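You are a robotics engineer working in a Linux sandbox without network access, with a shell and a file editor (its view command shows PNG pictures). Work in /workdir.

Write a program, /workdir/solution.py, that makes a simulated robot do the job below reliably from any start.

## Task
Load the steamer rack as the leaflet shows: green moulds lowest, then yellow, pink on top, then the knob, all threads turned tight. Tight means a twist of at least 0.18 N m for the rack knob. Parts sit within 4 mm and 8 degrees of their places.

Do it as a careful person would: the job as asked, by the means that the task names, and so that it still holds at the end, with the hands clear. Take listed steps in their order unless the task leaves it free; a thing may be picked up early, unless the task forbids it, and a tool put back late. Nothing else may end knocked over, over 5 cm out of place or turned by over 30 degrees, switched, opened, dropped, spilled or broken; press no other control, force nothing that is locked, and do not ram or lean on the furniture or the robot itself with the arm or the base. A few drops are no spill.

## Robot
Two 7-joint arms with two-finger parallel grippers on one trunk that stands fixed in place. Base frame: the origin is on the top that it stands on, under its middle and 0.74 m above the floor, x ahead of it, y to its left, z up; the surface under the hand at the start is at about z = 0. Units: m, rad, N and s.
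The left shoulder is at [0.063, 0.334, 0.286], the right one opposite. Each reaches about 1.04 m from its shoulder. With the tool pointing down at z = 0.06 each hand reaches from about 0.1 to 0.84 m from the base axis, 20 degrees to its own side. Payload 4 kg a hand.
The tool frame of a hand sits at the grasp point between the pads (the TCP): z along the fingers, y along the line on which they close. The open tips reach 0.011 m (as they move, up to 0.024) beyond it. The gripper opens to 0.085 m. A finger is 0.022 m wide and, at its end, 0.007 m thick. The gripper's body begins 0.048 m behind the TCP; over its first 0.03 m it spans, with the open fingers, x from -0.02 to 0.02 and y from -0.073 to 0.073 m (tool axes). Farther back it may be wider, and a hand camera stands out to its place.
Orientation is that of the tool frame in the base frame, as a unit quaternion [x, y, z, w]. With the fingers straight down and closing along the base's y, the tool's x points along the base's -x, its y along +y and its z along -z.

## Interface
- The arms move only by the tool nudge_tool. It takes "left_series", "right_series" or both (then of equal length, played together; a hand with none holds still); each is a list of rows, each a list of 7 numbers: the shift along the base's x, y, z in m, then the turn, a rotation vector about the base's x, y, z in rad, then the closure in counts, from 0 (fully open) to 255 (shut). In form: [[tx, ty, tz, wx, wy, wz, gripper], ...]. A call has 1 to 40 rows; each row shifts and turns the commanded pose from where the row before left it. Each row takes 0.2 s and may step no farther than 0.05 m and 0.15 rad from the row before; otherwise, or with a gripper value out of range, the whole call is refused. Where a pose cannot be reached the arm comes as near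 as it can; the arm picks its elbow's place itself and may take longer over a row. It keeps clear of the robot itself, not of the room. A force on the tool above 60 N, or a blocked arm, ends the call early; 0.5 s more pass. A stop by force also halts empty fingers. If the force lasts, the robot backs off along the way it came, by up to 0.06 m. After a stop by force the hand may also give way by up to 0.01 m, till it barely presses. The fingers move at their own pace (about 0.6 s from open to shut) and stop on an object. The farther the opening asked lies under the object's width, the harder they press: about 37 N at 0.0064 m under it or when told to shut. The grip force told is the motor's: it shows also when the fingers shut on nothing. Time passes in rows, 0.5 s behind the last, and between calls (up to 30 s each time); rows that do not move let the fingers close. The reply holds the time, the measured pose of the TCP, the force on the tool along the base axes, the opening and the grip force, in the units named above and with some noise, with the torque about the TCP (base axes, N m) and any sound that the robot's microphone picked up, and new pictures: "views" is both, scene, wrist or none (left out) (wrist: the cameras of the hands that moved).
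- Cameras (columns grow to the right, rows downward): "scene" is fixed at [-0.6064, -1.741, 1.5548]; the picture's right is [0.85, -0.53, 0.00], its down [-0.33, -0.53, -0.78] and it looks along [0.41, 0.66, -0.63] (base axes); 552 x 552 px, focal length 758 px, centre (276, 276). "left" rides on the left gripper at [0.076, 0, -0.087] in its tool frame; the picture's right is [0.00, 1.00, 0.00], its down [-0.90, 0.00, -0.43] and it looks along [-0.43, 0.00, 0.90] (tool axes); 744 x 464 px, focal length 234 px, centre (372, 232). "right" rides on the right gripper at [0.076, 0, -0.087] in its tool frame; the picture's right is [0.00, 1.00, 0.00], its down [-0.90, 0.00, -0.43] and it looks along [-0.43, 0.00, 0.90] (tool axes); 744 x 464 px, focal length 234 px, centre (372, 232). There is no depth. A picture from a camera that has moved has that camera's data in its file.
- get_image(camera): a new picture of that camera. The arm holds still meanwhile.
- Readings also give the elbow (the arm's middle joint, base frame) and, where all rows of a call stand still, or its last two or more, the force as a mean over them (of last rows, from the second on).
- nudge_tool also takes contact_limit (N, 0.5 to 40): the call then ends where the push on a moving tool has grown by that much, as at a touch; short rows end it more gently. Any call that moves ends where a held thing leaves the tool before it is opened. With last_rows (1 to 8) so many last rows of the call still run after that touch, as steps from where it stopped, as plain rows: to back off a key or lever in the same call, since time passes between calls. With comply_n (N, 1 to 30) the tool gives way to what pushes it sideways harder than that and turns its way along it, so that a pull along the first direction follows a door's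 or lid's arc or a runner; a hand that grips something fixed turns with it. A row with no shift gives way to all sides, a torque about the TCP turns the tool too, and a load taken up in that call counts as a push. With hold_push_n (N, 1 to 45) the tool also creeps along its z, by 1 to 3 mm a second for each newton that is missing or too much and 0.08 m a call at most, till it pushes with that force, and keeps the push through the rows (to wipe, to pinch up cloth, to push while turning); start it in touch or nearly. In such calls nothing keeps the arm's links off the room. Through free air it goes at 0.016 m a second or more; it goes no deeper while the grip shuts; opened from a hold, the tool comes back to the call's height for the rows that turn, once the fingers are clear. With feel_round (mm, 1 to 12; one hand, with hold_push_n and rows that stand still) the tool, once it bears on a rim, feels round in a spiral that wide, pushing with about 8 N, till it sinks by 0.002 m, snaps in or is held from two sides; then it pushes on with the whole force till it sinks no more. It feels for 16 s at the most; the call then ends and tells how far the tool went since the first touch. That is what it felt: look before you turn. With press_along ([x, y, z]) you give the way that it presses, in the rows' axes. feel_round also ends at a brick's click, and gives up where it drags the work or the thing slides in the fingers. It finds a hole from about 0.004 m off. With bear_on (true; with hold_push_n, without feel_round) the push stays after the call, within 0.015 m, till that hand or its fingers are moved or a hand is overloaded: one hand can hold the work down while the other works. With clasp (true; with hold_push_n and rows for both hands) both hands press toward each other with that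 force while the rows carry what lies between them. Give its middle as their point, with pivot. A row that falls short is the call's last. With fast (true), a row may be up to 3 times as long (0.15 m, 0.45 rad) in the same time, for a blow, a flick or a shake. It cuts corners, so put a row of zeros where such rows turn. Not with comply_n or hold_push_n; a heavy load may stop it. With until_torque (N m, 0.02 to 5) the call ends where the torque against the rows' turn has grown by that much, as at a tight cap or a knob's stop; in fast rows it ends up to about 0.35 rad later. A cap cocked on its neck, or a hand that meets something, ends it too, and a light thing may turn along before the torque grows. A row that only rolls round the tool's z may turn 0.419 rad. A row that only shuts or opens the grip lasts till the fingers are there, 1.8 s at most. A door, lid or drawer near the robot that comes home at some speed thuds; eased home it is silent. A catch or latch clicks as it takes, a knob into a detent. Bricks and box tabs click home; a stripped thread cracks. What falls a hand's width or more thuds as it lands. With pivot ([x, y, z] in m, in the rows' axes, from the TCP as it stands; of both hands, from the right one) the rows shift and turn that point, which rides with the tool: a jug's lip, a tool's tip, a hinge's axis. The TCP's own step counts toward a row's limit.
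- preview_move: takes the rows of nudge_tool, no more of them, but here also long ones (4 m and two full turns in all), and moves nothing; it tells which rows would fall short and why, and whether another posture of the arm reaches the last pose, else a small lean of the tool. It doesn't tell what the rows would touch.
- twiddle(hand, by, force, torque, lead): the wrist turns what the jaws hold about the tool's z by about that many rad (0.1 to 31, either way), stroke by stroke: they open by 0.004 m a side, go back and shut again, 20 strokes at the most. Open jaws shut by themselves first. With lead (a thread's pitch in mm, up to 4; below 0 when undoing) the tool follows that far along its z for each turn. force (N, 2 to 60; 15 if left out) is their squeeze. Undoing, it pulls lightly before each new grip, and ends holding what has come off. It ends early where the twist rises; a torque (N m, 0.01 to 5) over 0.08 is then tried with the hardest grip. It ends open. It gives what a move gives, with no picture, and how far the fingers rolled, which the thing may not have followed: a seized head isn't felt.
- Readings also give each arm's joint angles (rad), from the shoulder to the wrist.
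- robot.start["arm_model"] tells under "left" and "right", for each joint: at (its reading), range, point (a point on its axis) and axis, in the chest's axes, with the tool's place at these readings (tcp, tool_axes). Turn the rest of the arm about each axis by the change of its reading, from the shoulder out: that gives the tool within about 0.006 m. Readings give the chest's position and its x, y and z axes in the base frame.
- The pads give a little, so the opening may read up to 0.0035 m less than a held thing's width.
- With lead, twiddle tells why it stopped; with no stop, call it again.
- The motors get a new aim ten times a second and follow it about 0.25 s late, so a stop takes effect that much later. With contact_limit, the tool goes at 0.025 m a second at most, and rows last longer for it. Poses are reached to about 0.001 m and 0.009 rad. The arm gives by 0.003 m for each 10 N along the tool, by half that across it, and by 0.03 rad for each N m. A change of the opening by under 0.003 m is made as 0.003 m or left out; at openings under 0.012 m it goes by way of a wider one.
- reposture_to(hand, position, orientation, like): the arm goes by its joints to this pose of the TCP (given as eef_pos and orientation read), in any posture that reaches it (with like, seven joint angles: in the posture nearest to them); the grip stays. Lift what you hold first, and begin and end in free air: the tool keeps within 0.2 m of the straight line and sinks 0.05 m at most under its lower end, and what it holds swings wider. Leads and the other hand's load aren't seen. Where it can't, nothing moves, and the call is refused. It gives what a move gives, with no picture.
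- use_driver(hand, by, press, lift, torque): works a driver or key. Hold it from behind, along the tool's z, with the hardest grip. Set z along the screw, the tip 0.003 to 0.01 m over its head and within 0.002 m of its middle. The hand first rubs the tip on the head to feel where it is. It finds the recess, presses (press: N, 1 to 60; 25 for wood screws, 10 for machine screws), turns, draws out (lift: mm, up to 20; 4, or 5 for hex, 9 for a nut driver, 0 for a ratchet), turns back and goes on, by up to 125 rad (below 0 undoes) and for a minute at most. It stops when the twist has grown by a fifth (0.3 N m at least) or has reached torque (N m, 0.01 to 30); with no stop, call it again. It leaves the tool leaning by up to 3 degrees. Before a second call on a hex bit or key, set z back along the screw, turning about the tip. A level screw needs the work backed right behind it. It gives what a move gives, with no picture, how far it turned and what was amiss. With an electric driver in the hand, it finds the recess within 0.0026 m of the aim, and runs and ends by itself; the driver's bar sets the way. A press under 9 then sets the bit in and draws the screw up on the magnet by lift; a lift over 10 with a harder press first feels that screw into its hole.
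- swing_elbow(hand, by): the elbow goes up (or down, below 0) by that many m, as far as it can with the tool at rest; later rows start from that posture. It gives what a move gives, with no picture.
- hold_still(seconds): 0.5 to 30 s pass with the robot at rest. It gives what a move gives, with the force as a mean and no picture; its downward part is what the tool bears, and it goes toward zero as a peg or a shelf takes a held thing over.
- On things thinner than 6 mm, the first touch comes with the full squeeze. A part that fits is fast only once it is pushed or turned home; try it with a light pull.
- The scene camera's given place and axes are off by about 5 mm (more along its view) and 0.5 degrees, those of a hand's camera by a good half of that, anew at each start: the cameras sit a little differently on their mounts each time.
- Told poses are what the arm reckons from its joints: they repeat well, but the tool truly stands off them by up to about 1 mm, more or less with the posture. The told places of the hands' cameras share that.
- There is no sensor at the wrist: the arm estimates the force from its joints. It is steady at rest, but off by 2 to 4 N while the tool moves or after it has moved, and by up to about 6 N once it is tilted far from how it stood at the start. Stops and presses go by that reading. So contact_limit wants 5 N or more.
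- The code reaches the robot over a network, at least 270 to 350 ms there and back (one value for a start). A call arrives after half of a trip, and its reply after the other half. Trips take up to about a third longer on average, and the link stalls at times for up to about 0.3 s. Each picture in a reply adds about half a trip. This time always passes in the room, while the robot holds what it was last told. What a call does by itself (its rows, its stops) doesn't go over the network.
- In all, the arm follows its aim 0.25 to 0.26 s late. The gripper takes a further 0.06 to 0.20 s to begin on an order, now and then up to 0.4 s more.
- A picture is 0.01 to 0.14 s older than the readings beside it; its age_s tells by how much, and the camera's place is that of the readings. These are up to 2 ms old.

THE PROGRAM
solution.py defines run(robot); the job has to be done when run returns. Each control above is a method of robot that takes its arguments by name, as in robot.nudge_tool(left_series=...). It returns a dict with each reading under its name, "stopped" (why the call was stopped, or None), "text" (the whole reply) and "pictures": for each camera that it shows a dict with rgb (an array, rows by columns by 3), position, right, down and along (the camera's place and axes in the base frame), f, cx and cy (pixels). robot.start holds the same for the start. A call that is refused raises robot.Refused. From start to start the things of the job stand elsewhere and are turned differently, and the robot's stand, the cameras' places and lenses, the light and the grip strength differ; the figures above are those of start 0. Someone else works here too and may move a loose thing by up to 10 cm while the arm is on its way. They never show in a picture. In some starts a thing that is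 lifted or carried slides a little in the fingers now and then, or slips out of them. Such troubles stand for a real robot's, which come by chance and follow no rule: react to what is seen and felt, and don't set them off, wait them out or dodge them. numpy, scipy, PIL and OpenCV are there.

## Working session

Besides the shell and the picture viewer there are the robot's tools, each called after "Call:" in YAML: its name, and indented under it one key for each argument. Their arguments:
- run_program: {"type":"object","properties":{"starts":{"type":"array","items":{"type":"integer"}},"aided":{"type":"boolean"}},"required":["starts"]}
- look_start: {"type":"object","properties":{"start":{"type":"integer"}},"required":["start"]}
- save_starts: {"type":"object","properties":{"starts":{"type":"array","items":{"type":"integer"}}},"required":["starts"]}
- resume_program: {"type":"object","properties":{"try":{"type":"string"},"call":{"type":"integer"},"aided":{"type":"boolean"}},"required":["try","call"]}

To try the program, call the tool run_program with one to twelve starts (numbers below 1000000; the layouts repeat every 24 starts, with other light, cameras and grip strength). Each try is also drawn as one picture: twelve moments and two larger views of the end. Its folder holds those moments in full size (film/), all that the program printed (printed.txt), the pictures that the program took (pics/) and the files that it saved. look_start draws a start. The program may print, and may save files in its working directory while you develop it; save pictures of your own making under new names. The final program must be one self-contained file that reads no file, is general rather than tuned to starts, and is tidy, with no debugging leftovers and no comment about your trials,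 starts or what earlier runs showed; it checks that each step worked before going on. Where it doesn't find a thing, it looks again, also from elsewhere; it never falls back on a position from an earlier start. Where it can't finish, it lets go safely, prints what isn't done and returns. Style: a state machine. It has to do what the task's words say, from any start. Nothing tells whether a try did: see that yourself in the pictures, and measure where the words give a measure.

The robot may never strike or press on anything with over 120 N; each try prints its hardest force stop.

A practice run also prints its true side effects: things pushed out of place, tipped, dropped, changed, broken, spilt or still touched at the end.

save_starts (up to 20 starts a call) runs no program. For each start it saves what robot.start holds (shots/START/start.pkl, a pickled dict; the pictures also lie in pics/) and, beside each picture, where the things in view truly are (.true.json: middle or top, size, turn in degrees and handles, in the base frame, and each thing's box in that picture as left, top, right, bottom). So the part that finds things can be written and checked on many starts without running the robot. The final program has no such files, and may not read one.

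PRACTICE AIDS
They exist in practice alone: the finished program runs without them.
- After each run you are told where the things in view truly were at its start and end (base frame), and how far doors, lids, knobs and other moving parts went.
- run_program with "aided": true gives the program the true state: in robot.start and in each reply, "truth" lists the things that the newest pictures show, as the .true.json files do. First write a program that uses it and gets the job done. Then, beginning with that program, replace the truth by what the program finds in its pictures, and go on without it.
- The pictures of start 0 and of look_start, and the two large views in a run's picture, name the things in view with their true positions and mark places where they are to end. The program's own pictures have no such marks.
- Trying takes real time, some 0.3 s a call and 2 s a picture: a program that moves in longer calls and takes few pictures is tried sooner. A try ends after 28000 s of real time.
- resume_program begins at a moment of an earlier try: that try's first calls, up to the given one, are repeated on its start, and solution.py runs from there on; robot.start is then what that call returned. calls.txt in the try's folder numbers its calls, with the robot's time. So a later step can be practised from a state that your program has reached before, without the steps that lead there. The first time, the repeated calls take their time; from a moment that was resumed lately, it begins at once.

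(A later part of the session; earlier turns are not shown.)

```bash
cd /workdir; cat src/a_head.py src/b_kin.py src/c_arm.py
```

```text
"""Loads the steamer rack as its leaflet shows.

Order of work: plate, three green moulds, spacer, plate, three yellow moulds, spacer, plate,
three pink moulds, knob.  Every part is round, so it is found and measured by fitting circles
to the hand cameras' pictures.  Every move is first played through on a model of arms and room.
Lengths are in m and angles in rad, in the base frame unless a comment says otherwise.
"""
import math
from collections import Counter
from dataclasses import dataclass, field, replace
from itertools import islice, product

import cv2
import numpy as np
from scipy.optimize import least_squares
from scipy.spatial.distance import cdist
from scipy.spatial.transform import Rotation

TAU = 2 * math.pi
UP = np.array([0.0, 0.0, 1.0])
AZIMUTHS = np.radians(np.arange(-180, 180, 15))

# ---------------------------------------------------------------------------------- the parts

MOULD_COLOURS = ("green", "yellow", "pink")          # from the lowest tier to the top one
RADIUS = {"mould": 0.026, "plate": 0.075, "spacer": 0.011, "knob": 0.019, "foot": 0.07}
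HEIGHT = {"mould": 0.034, "plate": 0.020, "spacer": 0.026, "knob": 0.040, "foot": 0.162}
TRAY_FLOOR = 0.004
SHEET = 0.003                                        # thickness of a plate
HUB_RADIUS, BORE_RADIUS, ROD_RADIUS = 0.012, 0.00575, 0.005
HOLE_RADIUS, HOLE_OFFSET = 0.023, 0.046
VENT_RADIUS = 0.0027
VENTS = ((0.034, 0.0), (0.048, 0.0), (0.062, 0.0), (0.066, 0.2443), (0.066, -0.2443))
COLLAR_TOP = 0.034                                   # the lowest plate rests here
TIER = HEIGHT["plate"] + HEIGHT["spacer"]
MOULD_SEAT = 0.019                                   # a seated mould's rim above its plate's underside
ROD_TOP = HEIGHT["foot"]
STRAYING = 0.14                                      # how far a part is taken to get by itself


class Trouble(Exception):
    """A step did not work out; the state machine decides what to do about it."""


@dataclass(eq=False)
class Part:
    kind: str
    xy: np.ndarray
    base: float = 0.0                                # height of its underside
    yaw: float = 0.0                                 # the way from a plate's hub to a hole, or to a lying part's top
    colour: str = ""
    tip: float = 0.0                                 # by how much it has fallen over
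    views: list = field(default_factory=list)        # pictures taken since it has stood there

    @property
    def top(self):
        return self.base + (2 * RADIUS[self.kind] if self.lying else HEIGHT[self.kind])

    @property
    def lying(self):
        """Whether it is on its side; its place is then the middle of its widest piece."""
        return 0 < self.tip < math.pi

    @property
    def racked(self):
        """Whether it is up on the rack, and not on the table or a tray."""
        return bool(self.base > 0.012)

    @property
    def name(self):
        return f"{self.colour} {self.kind}".strip()


# ------------------------------------------------------------------------------ small geometry

def wrap(angle, period=TAU):
    return (angle + period / 2) % period - period / 2


def heading(angle):
    return np.stack([np.cos(angle), np.sin(angle)], -1)


def bearing(vector):
    return np.arctan2(vector[..., 1], vector[..., 0])


def length(vector):
    return np.sqrt(np.einsum("...i,...i", vector, vector))


def cross(a, b):
    return a[..., [1, 2, 0]] * b[..., [2, 0, 1]] - a[..., [2, 0, 1]] * b[..., [1, 2, 0]]


def turn(axis, angle):
    """Rotation matrices about the x (0), y (1) or z (2) axis."""
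    angle = np.asarray(angle, float)
    i, j = (axis + 1) % 3, (axis + 2) % 3
    matrix = np.zeros(angle.shape + (3, 3))
    matrix[..., axis, axis] = 1
    matrix[..., i, i] = matrix[..., j, j] = np.cos(angle)
    matrix[..., j, i] = np.sin(angle)
    matrix[..., i, j] = -np.sin(angle)
    return matrix


def transposed(matrix):
    return np.swapaxes(matrix, -1, -2)


def tool_axes(pose):
    """A pose is (x, y, z, azimuth, tilt).  The fingers close level and across the azimuth; the
    wrist leans by the tilt towards the azimuth, and the camera is on the side away from it."""
    return turn(2, pose[..., 3]) @ turn(1, pose[..., 4]) @ np.diag([-1.0, 1.0, -1.0])


def resample(corners, step, swing, ease=False):
    """Poses along a polyline of poses, at most about `step` and `swing` apart."""
    corners = np.asarray(corners, float)
    delta = np.diff(corners, axis=0)
    cost = np.maximum(length(delta[:, :3]) / step, length(delta[:, 3:]) / swing) + 1e-9
    reach = np.r_[0, np.cumsum(cost)]
    share = np.linspace(0, 1, math.ceil(reach[-1] * (1.5 if ease else 1)) + 1)
    if ease:
        share = share * share * (3 - 2 * share)
    return np.stack([np.interp(share * reach[-1], reach, column) for column in corners.T], -1)


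def raised(pose, by):
    return pose + np.array([0, 0, by, 0, 0])


def turned(pose, by):
    return pose + np.array([0, 0, 0, by, 0])


# ---------------------------------------------------------------------------------- kinematics

class Kinematics:
    """One arm's chain.  All methods take whole arrays of postures or poses."""

    def __init__(self, model, chest):
        self.at = np.array(model["at"])
        self.low, self.high = np.array(model["range"]).T
        points, axes = np.array(model["point"]) + chest, np.array(model["axis"])
        axes /= length(axes)[:, None]
        self.hinges = np.stack([np.c_[points, np.ones(7)], np.c_[axes, np.zeros(7)]], -1)
        self.twists = np.zeros((7, 4, 4))
        self.twists[:, :3, :3] = cross(np.eye(3), axes[:, None])
        self.twists[:, :3, 3] = cross(points, axes)
        self.tool = np.r_[np.c_[np.array(model["tool_axes"]).T, model["tcp"] + chest], [(0, 0, 0, 1)]]
        joints, axes, tcp, self.upright_tool = self.forward(np.zeros(7))
        self.sense = np.sign(axes.sum(1))
        self.shoulder = np.r_[joints[0, :2], joints[1, 2]]
        self.upper, self.fore, self.reach = np.diff(np.r_[joints[[1, 3, 5], 2], tcp[2]])

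    def forward(self, q):
        """Joint points, joint axes, TCP and tool axes."""
        angle = (q - self.at)[..., None, None]
        frames = np.eye(4) + np.sin(angle) * self.twists + (1 - np.cos(angle)) * (self.twists @ self.twists)
        for i in range(1, 7):
            frames[..., i, :, :] = frames[..., i - 1, :, :] @ frames[..., i, :, :]
        hinges, tool = frames @ self.hinges, frames[..., 6, :3, :] @ self.tool
        return hinges[..., :3, 0], hinges[..., :3, 1], tool[..., 3], tool[..., :3]

    def jacobian(self, q):
        """The tool's motion for each joint (7 by 6), the elbow's rise for each, TCP and tool axes."""
        joints, hinges, tcp, tool = self.forward(q)
        rise = cross(hinges, joints[..., 3:4, :] - joints)[..., 2] * (np.arange(7) < 3)
        return np.concatenate([cross(hinges, tcp[..., None, :] - joints), hinges], -1), rise, tcp, tool

    def step(self, q, position, axes):
        """The least joint change towards a tool pose, as the arm itself makes it; the miss before it;
        and the joint change that lifts the elbow most with the tool at rest."""
        jacobian, rise, tcp, tool = self.jacobian(q)
        miss = np.concatenate([position - tcp, 0.5 * cross(transposed(tool), transposed(axes)).sum(-2)], -1)
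        wanted = np.concatenate([miss[..., None], transposed(jacobian) @ rise[..., None]], -1)
        change = jacobian @ np.linalg.solve(transposed(jacobian) @ jacobian + 1e-6 * np.eye(6), wanted)
        return q + change[..., 0], length(miss), rise - change[..., 1]

    def follow(self, q, poses):
        """The postures that rows along these poses lead through; NaN once the arm falls short."""
        track = []
        for position, axes in zip(poses[..., :3], tool_axes(poses)):
            moved = self.step(self.step(q, position, axes)[0], position, axes)[0]
            q = np.where(np.abs(moved - q).max(-1, keepdims=True) < 0.5, moved, np.nan)
            track.append(q)
        return np.array(track)

    def swings(self, q, leeway):
        """The postures on the elbow's way down and on its way up, with the tool at rest.

        They are NaN near the top of its circle: it stops short of it, and might leave it either way."""
        _, _, position, axes = self.forward(q)
        way, least_rate = np.array([[-1.0], [1.0]]), np.array([[0.02], [0.034]]) - 0.03 * leeway
        q, track, going, before = np.stack([q, q]), [], True, 0
        for _ in range(14):
            q, _, lift = self.step(q, position, axes)
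            rate = length(lift)
            free = lift * (way / (rate + 1e-9))[..., None]
            going = going & (rate > least_rate) & ((free * before).sum(-1) >= 0)
            track.append(np.where(going[..., None], q, np.nan))
            q, before = q + 0.17 * free, free
        return np.array(track)

    def agility(self, q):
        """How far a posture is from those in which the hand cannot move in some direction."""
        jacobian = self.jacobian(q)[0]
        return np.sqrt(np.abs(np.linalg.eigvalsh(transposed(jacobian) @ jacobian)[..., 0]))

    def postures(self, poses):
        """For each pose, postures over a range of elbow places; NaN where there is none."""
        position, axes = poses[:, None, :3], tool_axes(poses)[:, None]
        span = position - self.reach * axes[..., 2] - self.shoulder
        far = length(span)[..., None]
        along = (self.upper ** 2 - self.fore ** 2 + far ** 2) / (2 * far)
        side = cross(span, UP)
        side /= length(side)[..., None] + 1e-9
        swivel = np.radians(np.arange(-96, 97, 12))[:, None]
        ring = np.cos(swivel) * cross(side, span / far) + np.sin(swivel) * side
        elbow = span / far * along + np.sqrt(np.maximum(self.upper ** 2 - along ** 2, 0)) * ring
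        q1, q2 = bearing(elbow), np.arccos(np.clip(elbow[..., 2] / length(elbow), -1, 1))
        frame = turn(2, q1) @ turn(1, q2)
        fore = (transposed(frame) @ (span - elbow)[..., None])[..., 0]
        q3, q4 = bearing(fore), np.arccos(np.clip(fore[..., 2] / length(fore), -1, 1))
        rest = transposed(frame @ turn(2, q3) @ turn(1, q4)) @ axes @ self.upright_tool.T
        q5, q6 = bearing(rest[..., 2]), np.arccos(np.clip(rest[..., 2, 2], -1, 1))
        q7 = np.arctan2(rest[..., 2, 1], -rest[..., 2, 0])
        q = np.stack([q1, q2, q3, q4, q5, q6, q7], -1) * self.sense
        moved = self.step(q, position, axes)[0]
        return np.where(np.abs(moved - q).max(-1, keepdims=True) < 0.3, moved, np.nan)

    def slack(self, q):
        """The angle that each joint has left to its limit; the elbow may go closer to being folded."""
        return np.minimum(q - self.low, self.high + 0.1 * (np.arange(7) == 3) - q)

    def elbow_height(self, q):
        return self.forward(q)[0][..., 3, 2]

    def links(self, q):
        """Balls (x, y, z, radius) that cover upper arm and forearm, and the tool's pose."""
        joints, _, tcp, tool = self.forward(q)
        shoulder, elbow, wrist = (joints[..., i, None, :] for i in (1, 3, 5))
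        centres = np.concatenate([shoulder + np.array([[0.4], [0.6], [0.8], [1]]) * (elbow - shoulder),
                                  elbow + np.array([[0.25], [0.5], [0.75], [1]]) * (wrist - elbow)], -2)
        radii = np.broadcast_to([0.05, 0.05, 0.055, 0.065, 0.052, 0.048, 0.048, 0.055], centres.shape[:-1])
        return np.concatenate([centres, radii[..., None]], -1), tcp, tool


# ------------------------------------------------------------------------- the hand's own shape

CAMERA = np.array([0.076, 0.0, -0.087])              # tool frame
FULLY_OPEN = 0.085
PAD_HALF_WIDTH = 0.011
WRIST_BALLS = np.array([(0, 0, -0.25, 0.047), (0, 0, -0.2, 0.047), (0, 0, -0.145, 0.043),
                        (0.055, 0.025, -0.17, 0.025), (0.055, -0.025, -0.17, 0.025)])
BRACKET_BALLS = np.array([(0.077, 0, -0.1, 0.022), (-0.04, 0, -0.105, 0.024)])


def finger_reach(opening):
    """How far the finger tips stand beyond the TCP: they swing out as they close."""
    return math.sqrt(0.057 ** 2 - (opening / 2 - 0.005) ** 2) - 0.0321


def finger_balls(opening):
    """Balls (x, y, z, radius) in the tool frame that cover the fingers and the palm."""
    pad, tip = opening / 2, finger_reach(opening)
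    balls = [(x, pad + 0.004, tip - z, 0.004) for x in (-0.0075, 0, 0.0075)
             for z in (0.0035, 0.011, 0.019, 0.027, 0.035)]
    balls += [(0, pad + 0.008, tip - z, 0.007) for z in (0.011, 0.021, 0.031)]
    for x in (-0.011, 0, 0.011):
        balls += [(x, pad + y, tip - 0.044, 0.009) for y in (0.009, 0.022)]
        balls += [(x, y, z, 0.008) for y, z in np.linspace((pad + 0.008, tip - 0.053), (0.014, -0.08), 4)]
    for x in (-0.005, 0.005):
        balls += [(x, y, z, 0.01) for y, z in np.linspace((pad + 0.028, tip - 0.052), (0.062, -0.072), 3)]
    balls += [(0, 0.008, -0.06, 0.013), (0, 0.024, -0.076, 0.014), (0, 0.042, -0.084, 0.013)]
    balls = np.array(balls)
    return np.vstack([balls, balls * (1, -1, 1, 1)])


def carried(balls, position, axes):
    """Tool-frame balls in the base frame, for any number of tool poses."""
    centres = position[..., None, :] + balls[:, :3] @ transposed(axes)
    return np.concatenate([centres, np.broadcast_to(balls[:, 3:], centres.shape[:-1] + (1,))], -1)


# ------------------------------------------------------------------------------------ the room

FAR = 0.06                                           # gaps wider than this need not be exact


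def post_gap(balls, posts):
    """Each ball's distance from the nearest upright cylinder (x, y, radius, bottom, top)."""
    x, y, z, size = np.moveaxis(balls, -1, 0)
    gap = np.full(x.shape, FAR)
    for *middle, radius, bottom, top in posts:
        over = np.maximum(z - top, bottom - z)
        near = over - size < FAR
        if near.any():
            out, over = np.sqrt((x[near] - middle[0]) ** 2 + (y[near] - middle[1]) ** 2) - radius, over[near]
            apart = np.where((out > 0) & (over > 0), np.sqrt(out ** 2 + over ** 2), np.maximum(out, over))
            gap[near] = np.minimum(gap[near], apart - size[near])
    return gap


def ball_gap(balls, others):
    """Each ball's distance from the nearest of the others."""
    squares = ((balls[..., :3] ** 2).sum(-1)[..., None] + (others[..., None, :, :3] ** 2).sum(-1)
               - 2 * balls[..., :3] @ transposed(others[..., :3]))
    return (np.sqrt(np.abs(squares)) - others[..., None, :, 3]).min(-1) - balls[..., 3]


class Room:
    """The shelf overhead, the two walls, the leaflet and the robot's camera mast.

    Until the trays have been seen, walls and leaflet are taken to be as near as they can be."""
    SHELF_UNDERSIDE = 0.688
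    MAST = ((0, 0, 0.058, 0, 0.12), (0.025, 0, 0.04, 0.11, 0.17), (-0.06, 0, 0.05, 0.11, 0.2),
            *((0.04 - 0.235 * z, 0, 0.034, z - 0.06, z + 0.06) for z in np.arange(0.2, 0.9, 0.12)))   # it leans back
    CLUTTER = 0.06                                   # nothing loose on the table is higher
    TRAY_PLACES = np.array([(-0.047, -0.083), (-0.047, 0), (0.094, 0.083)])     # of the plates; x and y each sorted
< truncated lines 323-533 >
...:
        return np.minimum.reduce([self.room.gap(balls), ball_gap(balls, self.other.outline()),
                                  post_gap(balls, [self.column, self.other.column, self.other.housing, *posts])])

    def eases(self, q, posts):
        """How freely each joint and each piece of arm and wrist stands in these postures.

        Below 0 a margin is broken."""
        valid = np.isfinite(q).all(-1)
        links, tcp, tool = self.kin.links(q[valid])
        wrist = carried(WRIST_BALLS, tcp, tool)
        gaps = self.surroundings_gap(np.concatenate([links, wrist], -2), [post for post in posts if post[4] > 0.1])
        gaps[:, :8] = np.minimum(gaps[:, :8], links[..., 2] - links[..., 3] - Room.CLUTTER)
        gaps[:, 8:] = np.minimum(gaps[:, 8:], ball_gap(wrist, links[:, :3]))
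        slack = self.kin.slack(q[valid]) - JOINT_MARGIN
        untangled = np.minimum(slack[:, [2, 4]].min(1) / 1.4, AMPLE + q[valid, 1] * self.kin.sense[1])
        eases = np.full(valid.shape + (9 + gaps.shape[1],), -10.0)
        eases[valid] = np.c_[slack / 0.25, np.maximum(untangled, 0.2),
                             (self.kin.agility(q[valid]) - LEAST_AGILITY) / 0.06, (gaps - ARM_MARGIN) / 0.03]
        return eases + self.boldness

    def standing_ease(self, poses, posts):
        """The ease at each pose with the best place of the elbow, however the rolling joints are wound."""
        return np.delete(self.eases(self.kin.postures(poses), posts), [0, 2, 4, 6, 7], -1).min(-1).max(-1)

    def hand_gap(self, poses, opening, posts, load=()):
        """The clearance of the fingers, and of what they hold, at each pose."""
        balls = np.vstack([finger_balls(opening), BRACKET_BALLS, *load])
        return self.surroundings_gap(carried(balls, poses[..., :3], tool_axes(poses)), posts).min(-1)

    # -- planning

    def aim_at(self, pose, onward, cost, posts, purpose=None):
        """The aim, if any posture at this pose lets the arm go on along the legs."""
        q = self.kin.postures(pose[None])[0]
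        q = np.vstack([q, q * (1, -1, 1, 1, 1, 1, 1) + (math.pi, 0, math.pi, 0, 0, 0, 0)])
        if self.q[5] * self.kin.sense[5] < 0:        # the wrist is bent the other way
            q = np.vstack([q, q * (1, 1, 1, 1, 1, -1, 1) + (0, 0, 0, 0, math.pi, 0, math.pi)])
        q = wrap(q[self.eases(wrap(q), posts).min(-1) >= 0])
        end = len(q) and self.rehearse(Reach.of(q), onward, posts)
        return Aim(pose, onward, q[np.unique(end.origin)], cost, purpose) if end else None

    def outset(self, reach, posts):
        """The least eases for the first legs: what stands too tight may stay so, but get no worse."""
        return np.minimum(self.eases(reach.q, posts).max(0) - 0.05, 0)

    def swung(self, reach, posts, least, leeway):
        """These postures, and all that a swing of the elbow leads to."""
        q = self.kin.swings(reach.q, leeway)[1:]
        eases, rises = self.eases(q, posts), self.kin.elbow_height(q) - self.kin.elbow_height(reach.q)
        costs = SWING_COST + 0.1 * np.abs(rises) + 0.2 * np.maximum.accumulate(strain(eases.min(-1)))
        worth = np.logical_and.accumulate((eases >= least).all(-1)) & (np.abs(rises) > 0.012)
        before, none = reach.take(np.r_[np.arange(len(reach.q)), np.nonzero(worth)[2]]), 0 * reach.cost
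        return Reach(np.vstack([reach.q, q[worth]]), before.cost + np.r_[none, costs[worth]], before.origin,
                     np.column_stack([before.rises, np.r_[none, rises[worth]]]))

    def followed(self, reach, leg, posts, least):
        """Where a leg takes these postures, and which of them have room all along it."""
        track = self.kin.follow(reach.q, leg)
        eases = self.eases(track, posts)
        return (replace(reach, q=track[-1], cost=reach.cost + 0.005 * len(leg) + strain(eases.min(-1)).mean(0)),
                (eases >= least).all((0, 2)))

    def rehearse(self, reach, legs, posts, leeway=0.0):
        """Plays legs through on the model, with every swing before each; None if there is no way."""
        outset = self.outset(reach, posts)
        for count, leg in enumerate(legs):
            least = np.minimum(outset * (count < 2), -leeway)
            reach, free = self.followed(self.swung(reach, posts, least, leeway).thinned(), leg, posts, least)
            if not free.any():
                return None
            reach = reach.take(free)
        return reach

    def bearing_change(self, start, end):
        """By how much the arm turns about its column between two places."""
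        return bearing(end[:2] - self.kin.shoulder[:2]) - bearing(start[:2] - self.kin.shoulder[:2])

    def winding(self, twist):
        """About how far the last joint turns, if the hand is turned by this much against the arm."""
        return -self.kin.sense[6] * twist

    def path(self, start, end, level, ramp, course):
        """A path of the hand between two poses: straight, round the arm's column, or wider round it.

        Over the share `ramp` of the way at each end the hand goes to and from the level."""
        share = np.linspace(0, 1, 10)
        path = start + share[:, None] * (end - start)
        if course != "straight":
            column = self.kin.shoulder[:2]
            radius = np.interp(share, (0, 1), length(path[[0, -1], :2] - column))
            radius += 0.09 * np.sin(math.pi * share) * (course == "wide")
            angle = bearing(start[:2] - column) + share * self.bearing_change(start, end)
            path[:, :2] = column + radius[:, None] * heading(angle)
        path[:, 2] = np.interp(share, (0, ramp, 1 - ramp, 1), (start[2], level, level, end[2])) if ramp else level
        return np.vstack([start, path, end])

    def passes(self, paths, posts):
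        """Whether the empty hand has room along these paths, given by their poses along the first axis."""
        least = min(ARM_MARGIN, self.hand_gap(self.pose, self.opening, posts) - 0.002)
        return self.hand_gap(paths, self.opening, posts).min(0) >= least

    def plain_paths(self, start, end, posts, least_ease):
        """Those of the usual paths between two poses that seem to have room for the empty hand."""
        for ramp in (1 / 3, 0):
            for course in COURSES:
                path = self.path(start, end, max(CRUISE, (start[2] + end[2]) / 2), ramp, course)
                rolling = abs(end[3] - start[3] - self.bearing_change(start, end)) > 1 and min(start[4], end[4]) > 0.2
                for path in (upright_midway(path), path) if rolling else (path,):
                    if self.passes(resample(path, 0.015, 0.1), posts) and self.standing_ease(path[2:-2], posts).min() >= least_ease:
                        yield path

    def completed(self, q, route, return_route, aim, posts):
        """The way along a route that ends in this posture, plainly on to the end of the aim's
        return route, with the wrist going either way round, and back along that."""
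        reach, start, target = Reach.of(q), route[-1], return_route[-1]
        before, after = legs_between(route), legs_between(return_route[::-1])
        unturned = start[3] + self.bearing_change(start, target)
        rolls = {by: abs(q[6] + self.winding(by)) for by in wrap(target[3] - unturned) + TAU * np.arange(-1, 2)}
        for by in sorted((by for by in rolls if rolls[by] < 3.8), key=rolls.get):
            end = np.r_[target[:3], unturned + by, target[4]]
            for path in islice(self.plain_paths(start, end, posts, self.outset(reach, posts).min()), 1 if before or after else 3):
                there = self.rehearse(reach, legs_of(path), posts)
                done = there and self.rehearse(there, after + aim.onward, posts)
                if done:
                    return Way(aim, before + legs_of(path) + after, aim.cost + done.cost.min() + 0.1 * len(before))
                if there:
                    break
        return None

    def detour_to(self, aims, posts, patience):
        """Grows routes from the arm and from the aims in turn, and tries to join those that come close."""
        out, back = Detours(self, [Aim(self.pose, [], self.q[None], 0.0)], posts), Detours(self, aims, posts)
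        for count in range(patience):
            outs, backs = (np.arange(len(out.q)), back.grow(out.q)) if count % 2 else (out.grow(back.q), np.arange(len(back.q)))
            gaps = apart(out.q[outs], back.q[backs])
            guess = np.where(gaps < 2, gaps + 0.3 * (out.cost[outs, None] + back.cost[backs]), np.inf)
            for _ in range(3):
                if np.isfinite(guess).any():
                    row, column = np.unravel_index(guess.argmin(), guess.shape)
                    guess[row], guess[:, column], i, k = np.inf, np.inf, outs[row], backs[column]
                    way = self.completed(out.q[i], out.routes[i], back.routes[k], back.aims[k], posts)
                    if way:
                        return way
        return None

    def way_to(self, aims, posts, patience):
        """The cheapest way found to one of these aims, which come the likeliest first; or None."""
        tried, ways = [], []
        for aim in aims:
            tried.append(aim)
            ways += filter(None, [self.completed(self.q, self.pose[None], aim.pose[None], aim, posts)])
            if ways and min(way.cost for way in ways) < aim.cost + 0.8 + 0.3 * len(tried):
                break
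        if tried and not ways:
            return self.detour_to(tried, posts, patience)
        return min(ways, key=lambda way: way.cost, default=None)

    # -- moves

    def call(self, control, **arguments):
        try:
            self.readings.update(control(**arguments))
        except self.robot.Refused as refusal:
            raise Trouble(f"the {self.side} arm refused a move: {refusal}") from refusal
        if self.readings["stopped"]:
            self.aim = self.position, self.axes
        return self.readings["stopped"]

    def rows(self, poses):
        positions = np.vstack([self.aim[0], poses[:, :3]])
        axes = np.concatenate([self.aim[1][None], tool_axes(poses)])
        turns = Rotation.from_matrix(axes[1:] @ transposed(axes[:-1])).as_rotvec()
        return [[*map(float, row), self.closure] for row in np.hstack([np.diff(positions, axis=0), turns])]

    def glide(self, *corners, step=0.03, swing=0.13, **options):
        """Moves the tool through these poses; gives the reason if it was stopped on the way."""
        corners = np.vstack([self.pose, *corners])
        corners[:, 3] = np.unwrap(corners[:, 3])
        poses = resample(corners, step, swing, ease=True)[1:]
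        for piece in np.array_split(poses, math.ceil(len(poses) / 40)):
            rows = self.rows(piece)
            self.aim = piece[-1, :3], tool_axes(piece[-1])
            stopped = self.call(self.robot.nudge_tool, **{self.side + "_series": rows}, **options)
            if stopped:
                return stopped
        return None

    def move(self, *corners, **options):
        """A glide through free air, which has to arrive."""
        stopped = self.glide(*corners, **options)
        if stopped or length(self.position - self.aim[0]) > 0.006:
            self.aim = self.position, self.axes
            raise Trouble(f"the {self.side} hand did not arrive: {stopped or 'it fell short'}")

    def swing(self, rise):
        before = self.q
        stopped = self.call(self.robot.swing_elbow, hand=self.side, by=float(rise + math.copysign(0.003, rise)))
        if stopped or length(self.q - before) < 0.025:
            raise Trouble(f"the {self.side} elbow did not swing: {stopped or 'it fell short'}")

    def go(self, legs, posts, ahead=()):
        """Goes along these legs, and leaves the elbow where it is needed for the legs ahead."""
        legs, swings = list(legs), 0
        while legs or ahead:
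            reach = (self.rehearse(Reach.of(self.q), [*legs, *ahead], posts, leeway=0.15)
                     or self.rehearse(Reach.of(self.q), [*legs, *ahead], posts, leeway=0.35))
            if reach is None or swings > 4:
                raise Trouble(f"the {self.side} arm has no room to go on")
            rises = reach.rises[(reach.cost + 0.05 * swings * (reach.rises[:, 0] != 0)).argmin()]
            if rises[0]:
                self.swing(rises[0])
                swings += 1
            elif legs:
                count = min(np.r_[np.flatnonzero(rises), len(legs), 4])
                self.move(*(leg[1:] for leg in legs[:count]))
                legs, swings = legs[count:], 0
            else:
                break

    def set_opening(self, opening):
        self.closure = int(np.clip(round(255 * (1 - opening / FULLY_OPEN)), 0, 255))
        self.call(self.robot.nudge_tool, **{self.side + "_series": [[0.0] * 6 + [self.closure]]})

    def rise(self, posts):
        """Lifts the hand straight up, clear of the parts round it."""
        pose = self.pose
        top = max([Room.CLUTTER] + [top for x, y, radius, _, top in posts if length(pose[:2] - (x, y)) < radius + 0.08])
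        if pose[2] < top + 0.04:
            self.glide(raised(pose, top + 0.04 - pose[2]), contact_limit=15)

    def shot(self):
        return Shot(self, self.robot.get_image(camera=self.side)["pictures"][self.side])

    # -- places to stand

    def stand_at(self, poses, posts, dislike, patience):
        """Takes the empty hand to the least disliked of these poses that it finds a way to."""
        for self.boldness in (0.0, BOLD):
            ease = np.minimum(self.standing_ease(poses, posts), (self.hand_gap(poses, self.opening, posts) - ARM_MARGIN) / 0.03)
            order = [k for k in np.argsort(dislike + 2 * strain(ease)) if ease[k] >= 0]
            way = self.way_to(filter(None, (self.aim_at(poses[k], [], dislike[k], posts) for k in order[:6])), posts, patience)
            if way:
                self.go(way.legs, posts)
                return
        raise Trouble(f"the {self.side} arm finds no way to where it should stand")

    def stand_over(self, eye, azimuth, posts):
        """Brings the camera to this point, looking down, with the hand near this azimuth."""
        poses = np.array([(0, 0, 0, azimuth + by, tilt) for by in np.arange(12) * TAU / 12 for tilt in (0.1, 0.3)])
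        poses[:, :3] = eye - tool_axes(poses) @ CAMERA
        self.stand_at(poses, posts, np.abs(wrap(poses[:, 3] - azimuth)), 40)

    def park(self, posts):
        """Folds the arm away to its own side of the table."""
        places = np.array(PARKING[self.side])
        if length(places - self.position[:2]).min() > 0.02 or self.position[2] < CRUISE - 0.02:
            start = self.pose
            poses = np.array([(*place, CRUISE, start[3] + self.bearing_change(start, place) + by, 0)
                              for place in places for by in (0, 0.7, -0.7, 1.4, -1.4)])
            self.stand_at(poses, posts, 0.1 * np.arange(len(poses)), 150)
```

```bash
cd /workdir; sed -n 180,213p src/b_kin.py; sed -n 1,185p src/c_arm.py
```

```text
    Until the trays have been seen, walls and leaflet are taken to be as near as they can be."""
    SHELF_UNDERSIDE = 0.688
    MAST = ((0, 0, 0.058, 0, 0.12), (0.025, 0, 0.04, 0.11, 0.17), (-0.06, 0, 0.05, 0.11, 0.2),
            *((0.04 - 0.235 * z, 0, 0.034, z - 0.06, z + 0.06) for z in np.arange(0.2, 0.9, 0.12)))   # it leans back
    CLUTTER = 0.06                                   # nothing loose on the table is higher
    TRAY_PLACES = np.array([(-0.047, -0.083), (-0.047, 0), (0.094, 0.083)])     # of the plates; x and y each sorted
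    LAST_ROW = 0.081                                 # of the moulds, behind the shelf's front

    def __init__(self):
        self.shelf_front, self.back_wall, self.side_wall = 0.255, 0.64, 0.41
        self.leaflet_front, self.leaflet_side = 0.39, -0.08

    def fit_round(self, parts):
        """Widens the room by what is seen: the plates' tray stands in its corner, and the leaflet
        beside that tray, behind the last row of moulds."""
        plates = np.sort([part.xy for part in parts if part.kind == "plate"], axis=0)
        if len(plates):
            x, y = (plates - self.TRAY_PLACES[-len(plates):]).min(0)
            x = max([x] + sorted(part.xy[0] - self.LAST_ROW for part in parts if part.kind == "mould")[:-2])
            self.shelf_front = max(self.shelf_front, x)
            self.back_wall = max(self.back_wall, x + 0.37)
            self.side_wall = max(self.side_wall, y + 0.31)
            self.leaflet_front = max(self.leaflet_front, x + 0.133)
            self.leaflet_side = min(self.leaflet_side, (plates - self.TRAY_PLACES[:len(plates)])[:, 1].max() - 0.37)

    def gap(self, balls):
        x, y, z, radius = np.moveaxis(balls, -1, 0)
        before, below = self.shelf_front - x, self.SHELF_UNDERSIDE - z
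        shelf = np.where((before > 0) & (below > 0), np.hypot(before, below), np.maximum(before, below))
        leaflet = np.maximum.reduce([0.89 * (self.leaflet_front + 0.5 * z - x), z - 0.27, y - self.leaflet_side])
        nearest = np.minimum.reduce([shelf, leaflet, self.back_wall - x, self.side_wall - y])
        return np.minimum(nearest - radius, post_gap(balls, self.MAST))


# ------------------------------------------------------------------------------- moving an arm

ARM_MARGIN = 0.012                                   # least distance of a link from anything
JOINT_MARGIN = 0.22                                  # least angle left to a joint limit
LEAST_AGILITY = 0.055
BOLD = 0.3                                           # the ease by which margins are cut where there is no other way
AMPLE = 0.7                                          # more ease than this is no better
SWING_COST = 0.04
CRUISE = ROD_TOP + 0.055                             # the empty hand travels at least this high
COURSES = ("round", "wide", "straight")
PARKING = {"left": ((0.28, 0.5), (0.34, 0.29), (0.27, 0.3)), "right": ((0.13, -0.61), (0.1, -0.56))}

STRIDE = np.array([0.14, 0.14, 0.06, 0.75, 0.3])     # the longest leg of a detour
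DETOUR_BOUNDS = (-0.1, -0.7, 0.17, -np.inf, -0.3), (0.52, 0.55, 0.36, np.inf, 1.0)


@dataclass
class Reach:
    """Postures that the arm can be in at the end of some legs.  Each has what it costs to get
    there, the number of the posture that it set out from, and the elbow's rise before each leg."""
    q: np.ndarray
    cost: np.ndarray
    origin: np.ndarray
    rises: np.ndarray

    @classmethod
    def of(cls, q, cost=0.0):
        q = np.atleast_2d(q)
        return cls(q, np.zeros(len(q)) + cost, np.arange(len(q)), np.zeros((len(q), 0)))

    def take(self, which):
        return Reach(self.q[which], self.cost[which], self.origin[which], self.rises[which])

    def thinned(self):
        """Without the postures that are close to a cheaper one."""
        kept, left = [], np.argsort(self.cost)
        while len(left):
            kept.append(left[0])
            left = left[length(self.q[left] - self.q[left[0]]) > 0.14]
        return self.take(kept)


@dataclass
class Aim:
    """A pose for the empty hand, the legs that are to follow, and the postures there that allow them."""
    pose: np.ndarray
    onward: list
    postures: np.ndarray
    cost: float
    purpose: object = None


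@dataclass
class Way:
    aim: Aim
    legs: list
    cost: float


def apart(postures, others):
    """How far each posture is from each of the others; the joints that carry the arm count most."""
    weights = (1.5, 4, 0.7, 2.5, 0.3, 0.5, 0.2)
    return cdist(postures * weights, others * weights)


def most_novel(postures, known, count):
    """The numbers of those postures that are most unlike the known ones and each other."""
    novelty, chosen = apart(postures, known).min(1), []
    while len(chosen) < min(count, len(postures)):
        chosen.append(novelty.argmax())
        novelty = np.minimum(novelty, apart(postures, postures[chosen[-1:]])[:, 0])
    return chosen


def legs_of(path):
    """Cuts a path of the hand into short legs, between which the elbow may be swung."""
    poses = resample(path, 0.035, 0.15)
    cuts = np.linspace(0, len(poses) - 1, math.ceil((len(poses) - 1) / 5) + 1).round().astype(int)
    return [poses[a:b + 1] for a, b in zip(cuts, cuts[1:])]


def upright_midway(path):
    """The same path with the hand held upright in its middle, where it then rolls more easily."""
    return np.c_[path[:, :4], path[:, 4] * np.clip(np.abs(np.linspace(-2.5, 2.5, len(path))) - 1, 0, 1)]


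def strain(ease):
    return np.maximum(AMPLE - ease, 0) ** 2


def legs_between(poses):
    return [resample(ends, 0.035, 0.15) for ends in zip(poses, poses[1:])]


class Detours:
    """A tree of routes for the empty hand, which branch out from the postures of some aims.

    They unwind a joint, or bring the elbow over the top of its circle, which no swing does."""

    def __init__(self, arm, aims, posts):
        self.arm, self.posts = arm, posts
        self.aims = [aim for aim in aims for _ in aim.postures]
        self.routes = [aim.pose[None] for aim in self.aims]
        self.q, self.cost = np.vstack([aim.postures for aim in aims]), np.array([aim.cost for aim in self.aims])
        self.staleness = np.zeros(len(self.q))

    def grow(self, wanted):
        """Adds random legs to the routes that end near the wanted postures or in new ground."""
        arm, posts, draw = self.arm, self.posts, self.arm.draw
        parents = np.argsort(self.staleness)[:25]
        self.staleness[parents] += 0.5
        reach = Reach.of(self.q[parents], self.cost[parents])
        least = arm.outset(reach, posts) if len(self.q) < 50 else 0.05
        reach = arm.swung(reach, posts, least, 0)
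        reach = reach.take(draw.integers(len(reach.q), size=600))
        starts = np.array([self.routes[k][-1] for k in parents[reach.origin]])
        ends = np.clip(starts + STRIDE * draw.uniform(-1, 1, starts.shape), *DETOUR_BOUNDS)
        reach, free = arm.followed(reach, np.linspace(starts, ends, 6), posts, least)
        kept = np.flatnonzero(free)[most_novel(reach.q[free], self.q, 90)]
        kept = kept[arm.passes(np.linspace(starts[kept], ends[kept], 12), posts)]
        reach = reach.take(kept)
        self.aims += [self.aims[k] for k in parents[reach.origin]]
        self.routes += [np.vstack([self.routes[k], end]) for k, end in zip(parents[reach.origin], ends[kept])]
        self.staleness = np.r_[self.staleness, apart(reach.q, wanted).min(1) - 3 * apart(reach.q, self.q).min(1)]
        self.q, self.cost = np.vstack([self.q, reach.q]), np.r_[self.cost, reach.cost]
        return np.arange(len(self.q) - len(kept), len(self.q))


class Arm:
    """One arm: its readings, its clearance in the room, and its moves.

    The hand goes exactly along the rows that it is given, while the elbow drifts along.  The shelf
    is too low for the elbow, so it is swung aside, with the hand at rest, wherever that is needed."""

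    def __init__(self, robot, side, readings, room):
        self.robot, self.side, self.readings, self.room = robot, side, readings, room
        self.kin = Kinematics(robot.start["arm_model"][side], np.array(robot.start["chest position"]))
        self.column = (*self.kin.shoulder[:2], 0.05, 0, 0.34)
        self.housing = (*self.kin.shoulder[:2], 0.08, 0.18, 0.34)      # of the shoulder, whichever way it is turned
        self.other = None
        self.aim = self.position, self.axes          # the commanded pose
        self.closure = 0
        self.mount = np.zeros(6)                     # the camera's true place on its mount
        self.boldness = 0.0                          # of the way that it is on
        self.shunned = []                            # grips that have not worked
        self.draw = np.random.default_rng(0)

    @property
    def q(self):
        return np.array(self.readings[self.side + "_joint angles"])

    @property
    def position(self):
        return np.array(self.readings[self.side + "_eef_pos"])

    @property
    def axes(self):
        return Rotation.from_quat(self.readings[self.side + "_orientation"]).as_matrix()

    @property
    def opening(self):
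        return self.readings[self.side + "_opening"]

    @property
    def pose(self):
        """The commanded pose as (x, y, z, azimuth, tilt)."""
        position, axes = self.aim
        azimuth = bearing(axes[:, 1]) - math.pi / 2
        return np.r_[position, azimuth, math.atan2(-axes[:2, 2] @ heading(azimuth), -axes[2, 2])]

    def holds(self, width):
        return self.readings[self.side + "_finger_force"] > 6 and abs(self.opening - width) < 0.008

    # -- clearance

    def outline(self):
        """A few balls that cover the whole arm as it stands now."""
        links, tcp, tool = self.kin.links(self.q)
        hand = np.vstack([WRIST_BALLS, BRACKET_BALLS, (0, 0.035, -0.06, 0.045), (0, -0.035, -0.06, 0.045),
                          (0, 0, -0.01, 0.055)])
        return np.vstack([links, carried(hand, tcp, tool)])

    def surroundings_gap(self, balls, posts):
        return np.minimum.reduce([self.room.gap(balls), ball_gap(balls, self.other.outline()),
                                  post_gap(balls, [self.column, self.other.column, self.other.housing, *posts])])
```

```bash
cd /workdir; cat src/f_plan.py
```

```text
# ---------------------------------------------------------------------------- planning a transfer

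WIDTH = {"mould": 0.052, "plate": 0.0235, "spacer": 0.022, "knob": 0.037}        # where it is gripped
GRIP_DEPTH = {"mould": 0.011, "plate": 0.0145, "spacer": 0.011, "knob": 0.015}    # finger tips below its top
PLAY = 0.016                                         # the fingers open by this much more than the width
ANY_TILT = np.radians([10, 20, 30, 40, 50])
THREADING_TILT = np.radians([38])                    # the camera then looks down the bore, at the rod
RACK_TILTS = {"mould": ANY_TILT, "plate": THREADING_TILT, "spacer": THREADING_TILT, "knob": np.zeros(1)}
TIPPING_TILTS = np.radians([-30, -20, -10, 0]), np.radians([60])       # to turn a part over: at the pick, at the place
HAND_MARGIN = 0.003
STROKE = 2.2                                         # how far the hand rolls at a time to turn the knob
LIFT = 0.07                                          # a carried part then clears all loose ones
OVER_ROD = ROD_TOP + 0.025


def posts_of(parts):
    """Upright cylinders (x, y, radius, bottom, top) that cover these parts."""
    posts = []
    for part in parts:
        if part.kind == "foot":
            posts.append((*part.xy, ROD_RADIUS, 0, ROD_TOP))
        elif part.kind == "plate":
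            posts += [(*part.xy, HUB_RADIUS, 0, part.top), (*part.xy, RADIUS["plate"], -1, part.base - 0.005)]
        else:
            posts.append((*part.xy, RADIUS[part.kind] + 0.008 * part.lying, 0, part.top))
    return posts


def holes(plate):
    return plate.xy + HOLE_OFFSET * heading(plate.yaw + np.arange(3) * TAU / 3)


def seated_mould(plate, xy, colour):
    return Part("mould", xy, plate.base + MOULD_SEAT - HEIGHT["mould"], colour=colour)


def grip_pose(part, azimuth, tilt):
    """The pose in which the pads bear on this part where it is widest."""
    azimuth, tilt = np.broadcast_arrays(azimuth, tilt)
    reach, depth, sine, cosine = finger_reach(WIDTH[part.kind]), GRIP_DEPTH[part.kind], np.sin(tilt), np.cos(tilt)
    widest = np.interp(part.tip, (0, math.pi / 2, math.pi), (HEIGHT[part.kind], RADIUS[part.kind], depth))
    back = reach * sine - np.minimum(2 / 3 * depth * sine / cosine, PAD_HALF_WIDTH * cosine)
    z = part.base + max(widest - depth, TRAY_FLOOR) + reach * cosine + PAD_HALF_WIDTH * np.abs(sine)
    return np.concatenate([part.xy + back[..., None] * heading(azimuth), np.stack([z, azimuth, tilt], -1)], -1)


def grips(part, azimuths, tilts):
    return grip_pose(part, *np.meshgrid(azimuths, tilts)).reshape(-1, 5)


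def sighting_pose(xy, pose):
    """This pose, moved sideways till the camera is straight above a place."""
    return np.r_[xy - (tool_axes(pose) @ CAMERA)[:2], pose[2:]]


def look_pose(part, grip):
    """Where the hand stops to look at a part before it takes it in this grip."""
    return raised(grip, 0.08) if part.tip else sighting_pose(part.xy, raised(grip, 0.05))


def way_out(goal, place):
    """The pose above a place in which the finger tips are clear again."""
    return raised(place, max((OVER_ROD if goal.racked else 0) - goal.top + GRIP_DEPTH[goal.kind], 0.06))


def covering_balls(part):
    if part.kind == "plate":
        balls = np.column_stack([0.066 * heading(np.arange(16) * TAU / 16), np.tile((0.01, 0.014), (16, 1))])
    else:
        balls = np.array([(0, 0, (part.top - part.base) / 2, math.hypot(RADIUS[part.kind], HEIGHT[part.kind] / 2))])
    return balls + (*part.xy, part.base, 0)


def load_balls(part, grip):
    """Balls in the tool frame that cover the part when it is held in this grip."""
    balls = covering_balls(part)
    balls[:, :3] = (balls[:, :3] - grip[:3]) @ tool_axes(grip)
    return balls


@dataclass
class Transfer:
    """How one arm takes a part to its goal.  The poses are those of the hand."""
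    arm: Arm
    part: Part
    goal: Part
    pick: np.ndarray
    carry: np.ndarray                                # from above the pick to above the place
    place: np.ndarray

    @property
    def threaded(self):
        """Whether the part goes over the rod."""
        return self.goal.racked and self.goal.kind != "mould"

    @property
    def screwed(self):
        return self.goal.racked and self.goal.kind == "knob"

    def taking(self):
        """The leg from the look at the part till it is lifted."""
        look = look_pose(self.part, self.pick)
        return resample([look, raised(self.pick, look[2] - self.pick[2]), self.pick, self.carry[0]], 0.035, 0.15)

    def placing(self):
        """The leg from above the place till the hand is clear again."""
        hover, place = self.carry[-1], self.place
        corners = [hover, place]
        if self.screwed:
            corners = [hover, sighting_pose(self.goal.xy, hover), hover, place, turned(place, -STROKE), place]
        return resample(corners + [way_out(self.goal, place)], 0.035, 0.2)

    def legs(self):
        return [self.taking(), *legs_of(self.carry), self.placing()]


def carry_paths(arm, part, goal, pick, place, posts):
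    """Paths with room for hand and part from above the pick to above the place, the lowest first."""
    low = OVER_ROD if goal.racked and goal.kind != "mould" else max(LIFT, goal.top + 0.027)
    load = [load_balls(part, pick)]
    for top, ramp in ((low, 4 / 9), (max(low, OVER_ROD), 1 / 3), (max(low, OVER_ROD), 0)):
        for course in COURSES:
            path = arm.path(raised(pick, LIFT - part.base), raised(place, top - goal.base),
                            top + pick[2] - part.base, ramp, course)
            if (arm.hand_gap(resample(path, 0.012, 0.1), WIDTH[part.kind], posts, load).min() >= 2 * HAND_MARGIN
                    and arm.standing_ease(resample(path, 0.04, 0.2), posts).min() >= 0):
                yield path


def grip_ease(arm, part, poses, posts):
    """How freely hand and arm can come down to each of these grips of a part."""
    descent = poses + np.linspace(0, 0.09, 7)[:, None, None] * (0, 0, 1, 0, 0)
    gap = np.minimum(arm.hand_gap(descent, WIDTH[part.kind] + PLAY, posts).min(0),
                     arm.hand_gap(poses, WIDTH[part.kind], posts))
    ease = (gap - HAND_MARGIN) / 0.008 + 2 * arm.boldness
    roomy = ease >= 0
    if roomy.any():
        ease[roomy] = np.minimum(ease[roomy], arm.standing_ease(poses[roomy], posts))
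    return ease


def mishaps(arm, poses):
    """How often a grip much like each of these has not worked."""
    return sum((length(poses[:, :3] - grip[:3]) < 0.02) & (np.abs(wrap(poses[:, 3] - grip[3])) < 0.5) for grip in arm.shunned)


def grip_pairs(arm, part, goal, posts):
    """Pairs of a pick and a place that each have room, with a first guess at their cost."""
    tipping = part.tip != goal.tip
    period = TAU / 3 if part.kind == "plate" else TAU if part.lying and not tipping else 0      # 0: it may be spun at will
    tilts = TIPPING_TILTS if tipping else [RACK_TILTS[part.kind] if goal.racked else ANY_TILT] * 2
    ends = [math.pi] if tipping and part.kind != "spacer" else [0, math.pi]     # the wrist is to go towards its top
    azimuths = part.yaw + np.array(ends) if part.lying else AZIMUTHS
    picks = grips(part, azimuths, tilts[0])
    places = grips(goal, azimuths + goal.yaw - part.yaw if period else AZIMUTHS, tilts[1])
    pick_ease, place_ease = grip_ease(arm, part, picks, posts), grip_ease(arm, goal, places, posts)
    looks = np.array([look_pose(part, pick) for pick in picks])
    pick_ease = np.minimum(pick_ease, arm.standing_ease(looks, posts))
    pick_ease[arm.hand_gap(looks, WIDTH[part.kind] + PLAY, posts) < ARM_MARGIN] = -1
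    pick_cost, place_cost = strain(pick_ease) + mishaps(arm, picks), strain(place_ease) + mishaps(arm, places)
    swing = arm.bearing_change(part.xy, goal.xy)
    pairs = []
    for i in np.flatnonzero(pick_ease >= 0):
        wound = wrap(arm.q[6] + arm.winding(picks[i, 3] - arm.pose[3] - arm.bearing_change(arm.pose, part.xy)))
        for j in np.flatnonzero((place_ease >= 0) & (tipping | (places[:, 4] == picks[i, 4]))):
            twist = wrap(places[j, 3] - picks[i, 3] - swing)
            if period and abs(wrap(part.yaw + swing + twist - goal.yaw, period)) > 0.01:
                continue
            for extra in (twist, twist - math.copysign(TAU, twist)):
                roll = wound + arm.winding(extra)
                rolls = [wound, roll] + [roll + arm.winding(-STROKE)] * (goal.kind == "knob" and goal.racked)
                cost = 0.05 * abs(extra) + 0.3 * picks[i, 4] + pick_cost[i] + place_cost[j]
                guess = cost + 0.05 * abs(wound - arm.q[6]) + 0.4 * max(np.abs(rolls).max() - 2.3, 0)
                place = np.r_[places[j, :3], picks[i, 3] + swing + extra, places[j, 4]]
                pairs.append((guess, cost, (i, (goal, j)), goal, picks[i], place))
    return pairs


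def transfer_aims(arm, part, goals, posts, patience):
    """Aims from which this arm can take the part to one of the goals, the likeliest first.

    Grips that have been tried become less likely; `patience` is the number of tries."""
    pairs, tried = [pair for goal in goals for pair in grip_pairs(arm, part, goal, posts)], Counter()
    for _ in range(min(patience, len(pairs))):
        index = min(range(len(pairs)), key=lambda k: pairs[k][0] + 0.06 * sum(tried[end] for end in pairs[k][2]))
        _, cost, ends, goal, pick, place = pairs.pop(index)
        tried.update(ends)
        for carry in islice(carry_paths(arm, part, goal, pick, place, posts), 2):
            transfer = Transfer(arm, part, goal, pick, carry, place)
            aim = arm.aim_at(look_pose(part, pick), transfer.legs(), cost, posts, transfer)
            if aim:
                yield aim
                break


def handiest_yaw(arm, foot, posts):
    """The turn of the plates in which this arm gets at all holes best; as drawn, if that will do."""
    def merit(yaw):
        plate = Part("plate", foot.xy, COLLAR_TOP, yaw)
        moulds = [seated_mould(plate, xy, "") for xy in holes(plate)]
        return min(AMPLE, *(grip_ease(arm, mould, grips(mould, AZIMUTHS, ANY_TILT), posts).max()
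                            for mould in moulds)) - 0.3 * abs(yaw)
    return max(np.radians([0, 20, -20, 40, -40, 60]), key=merit)
```

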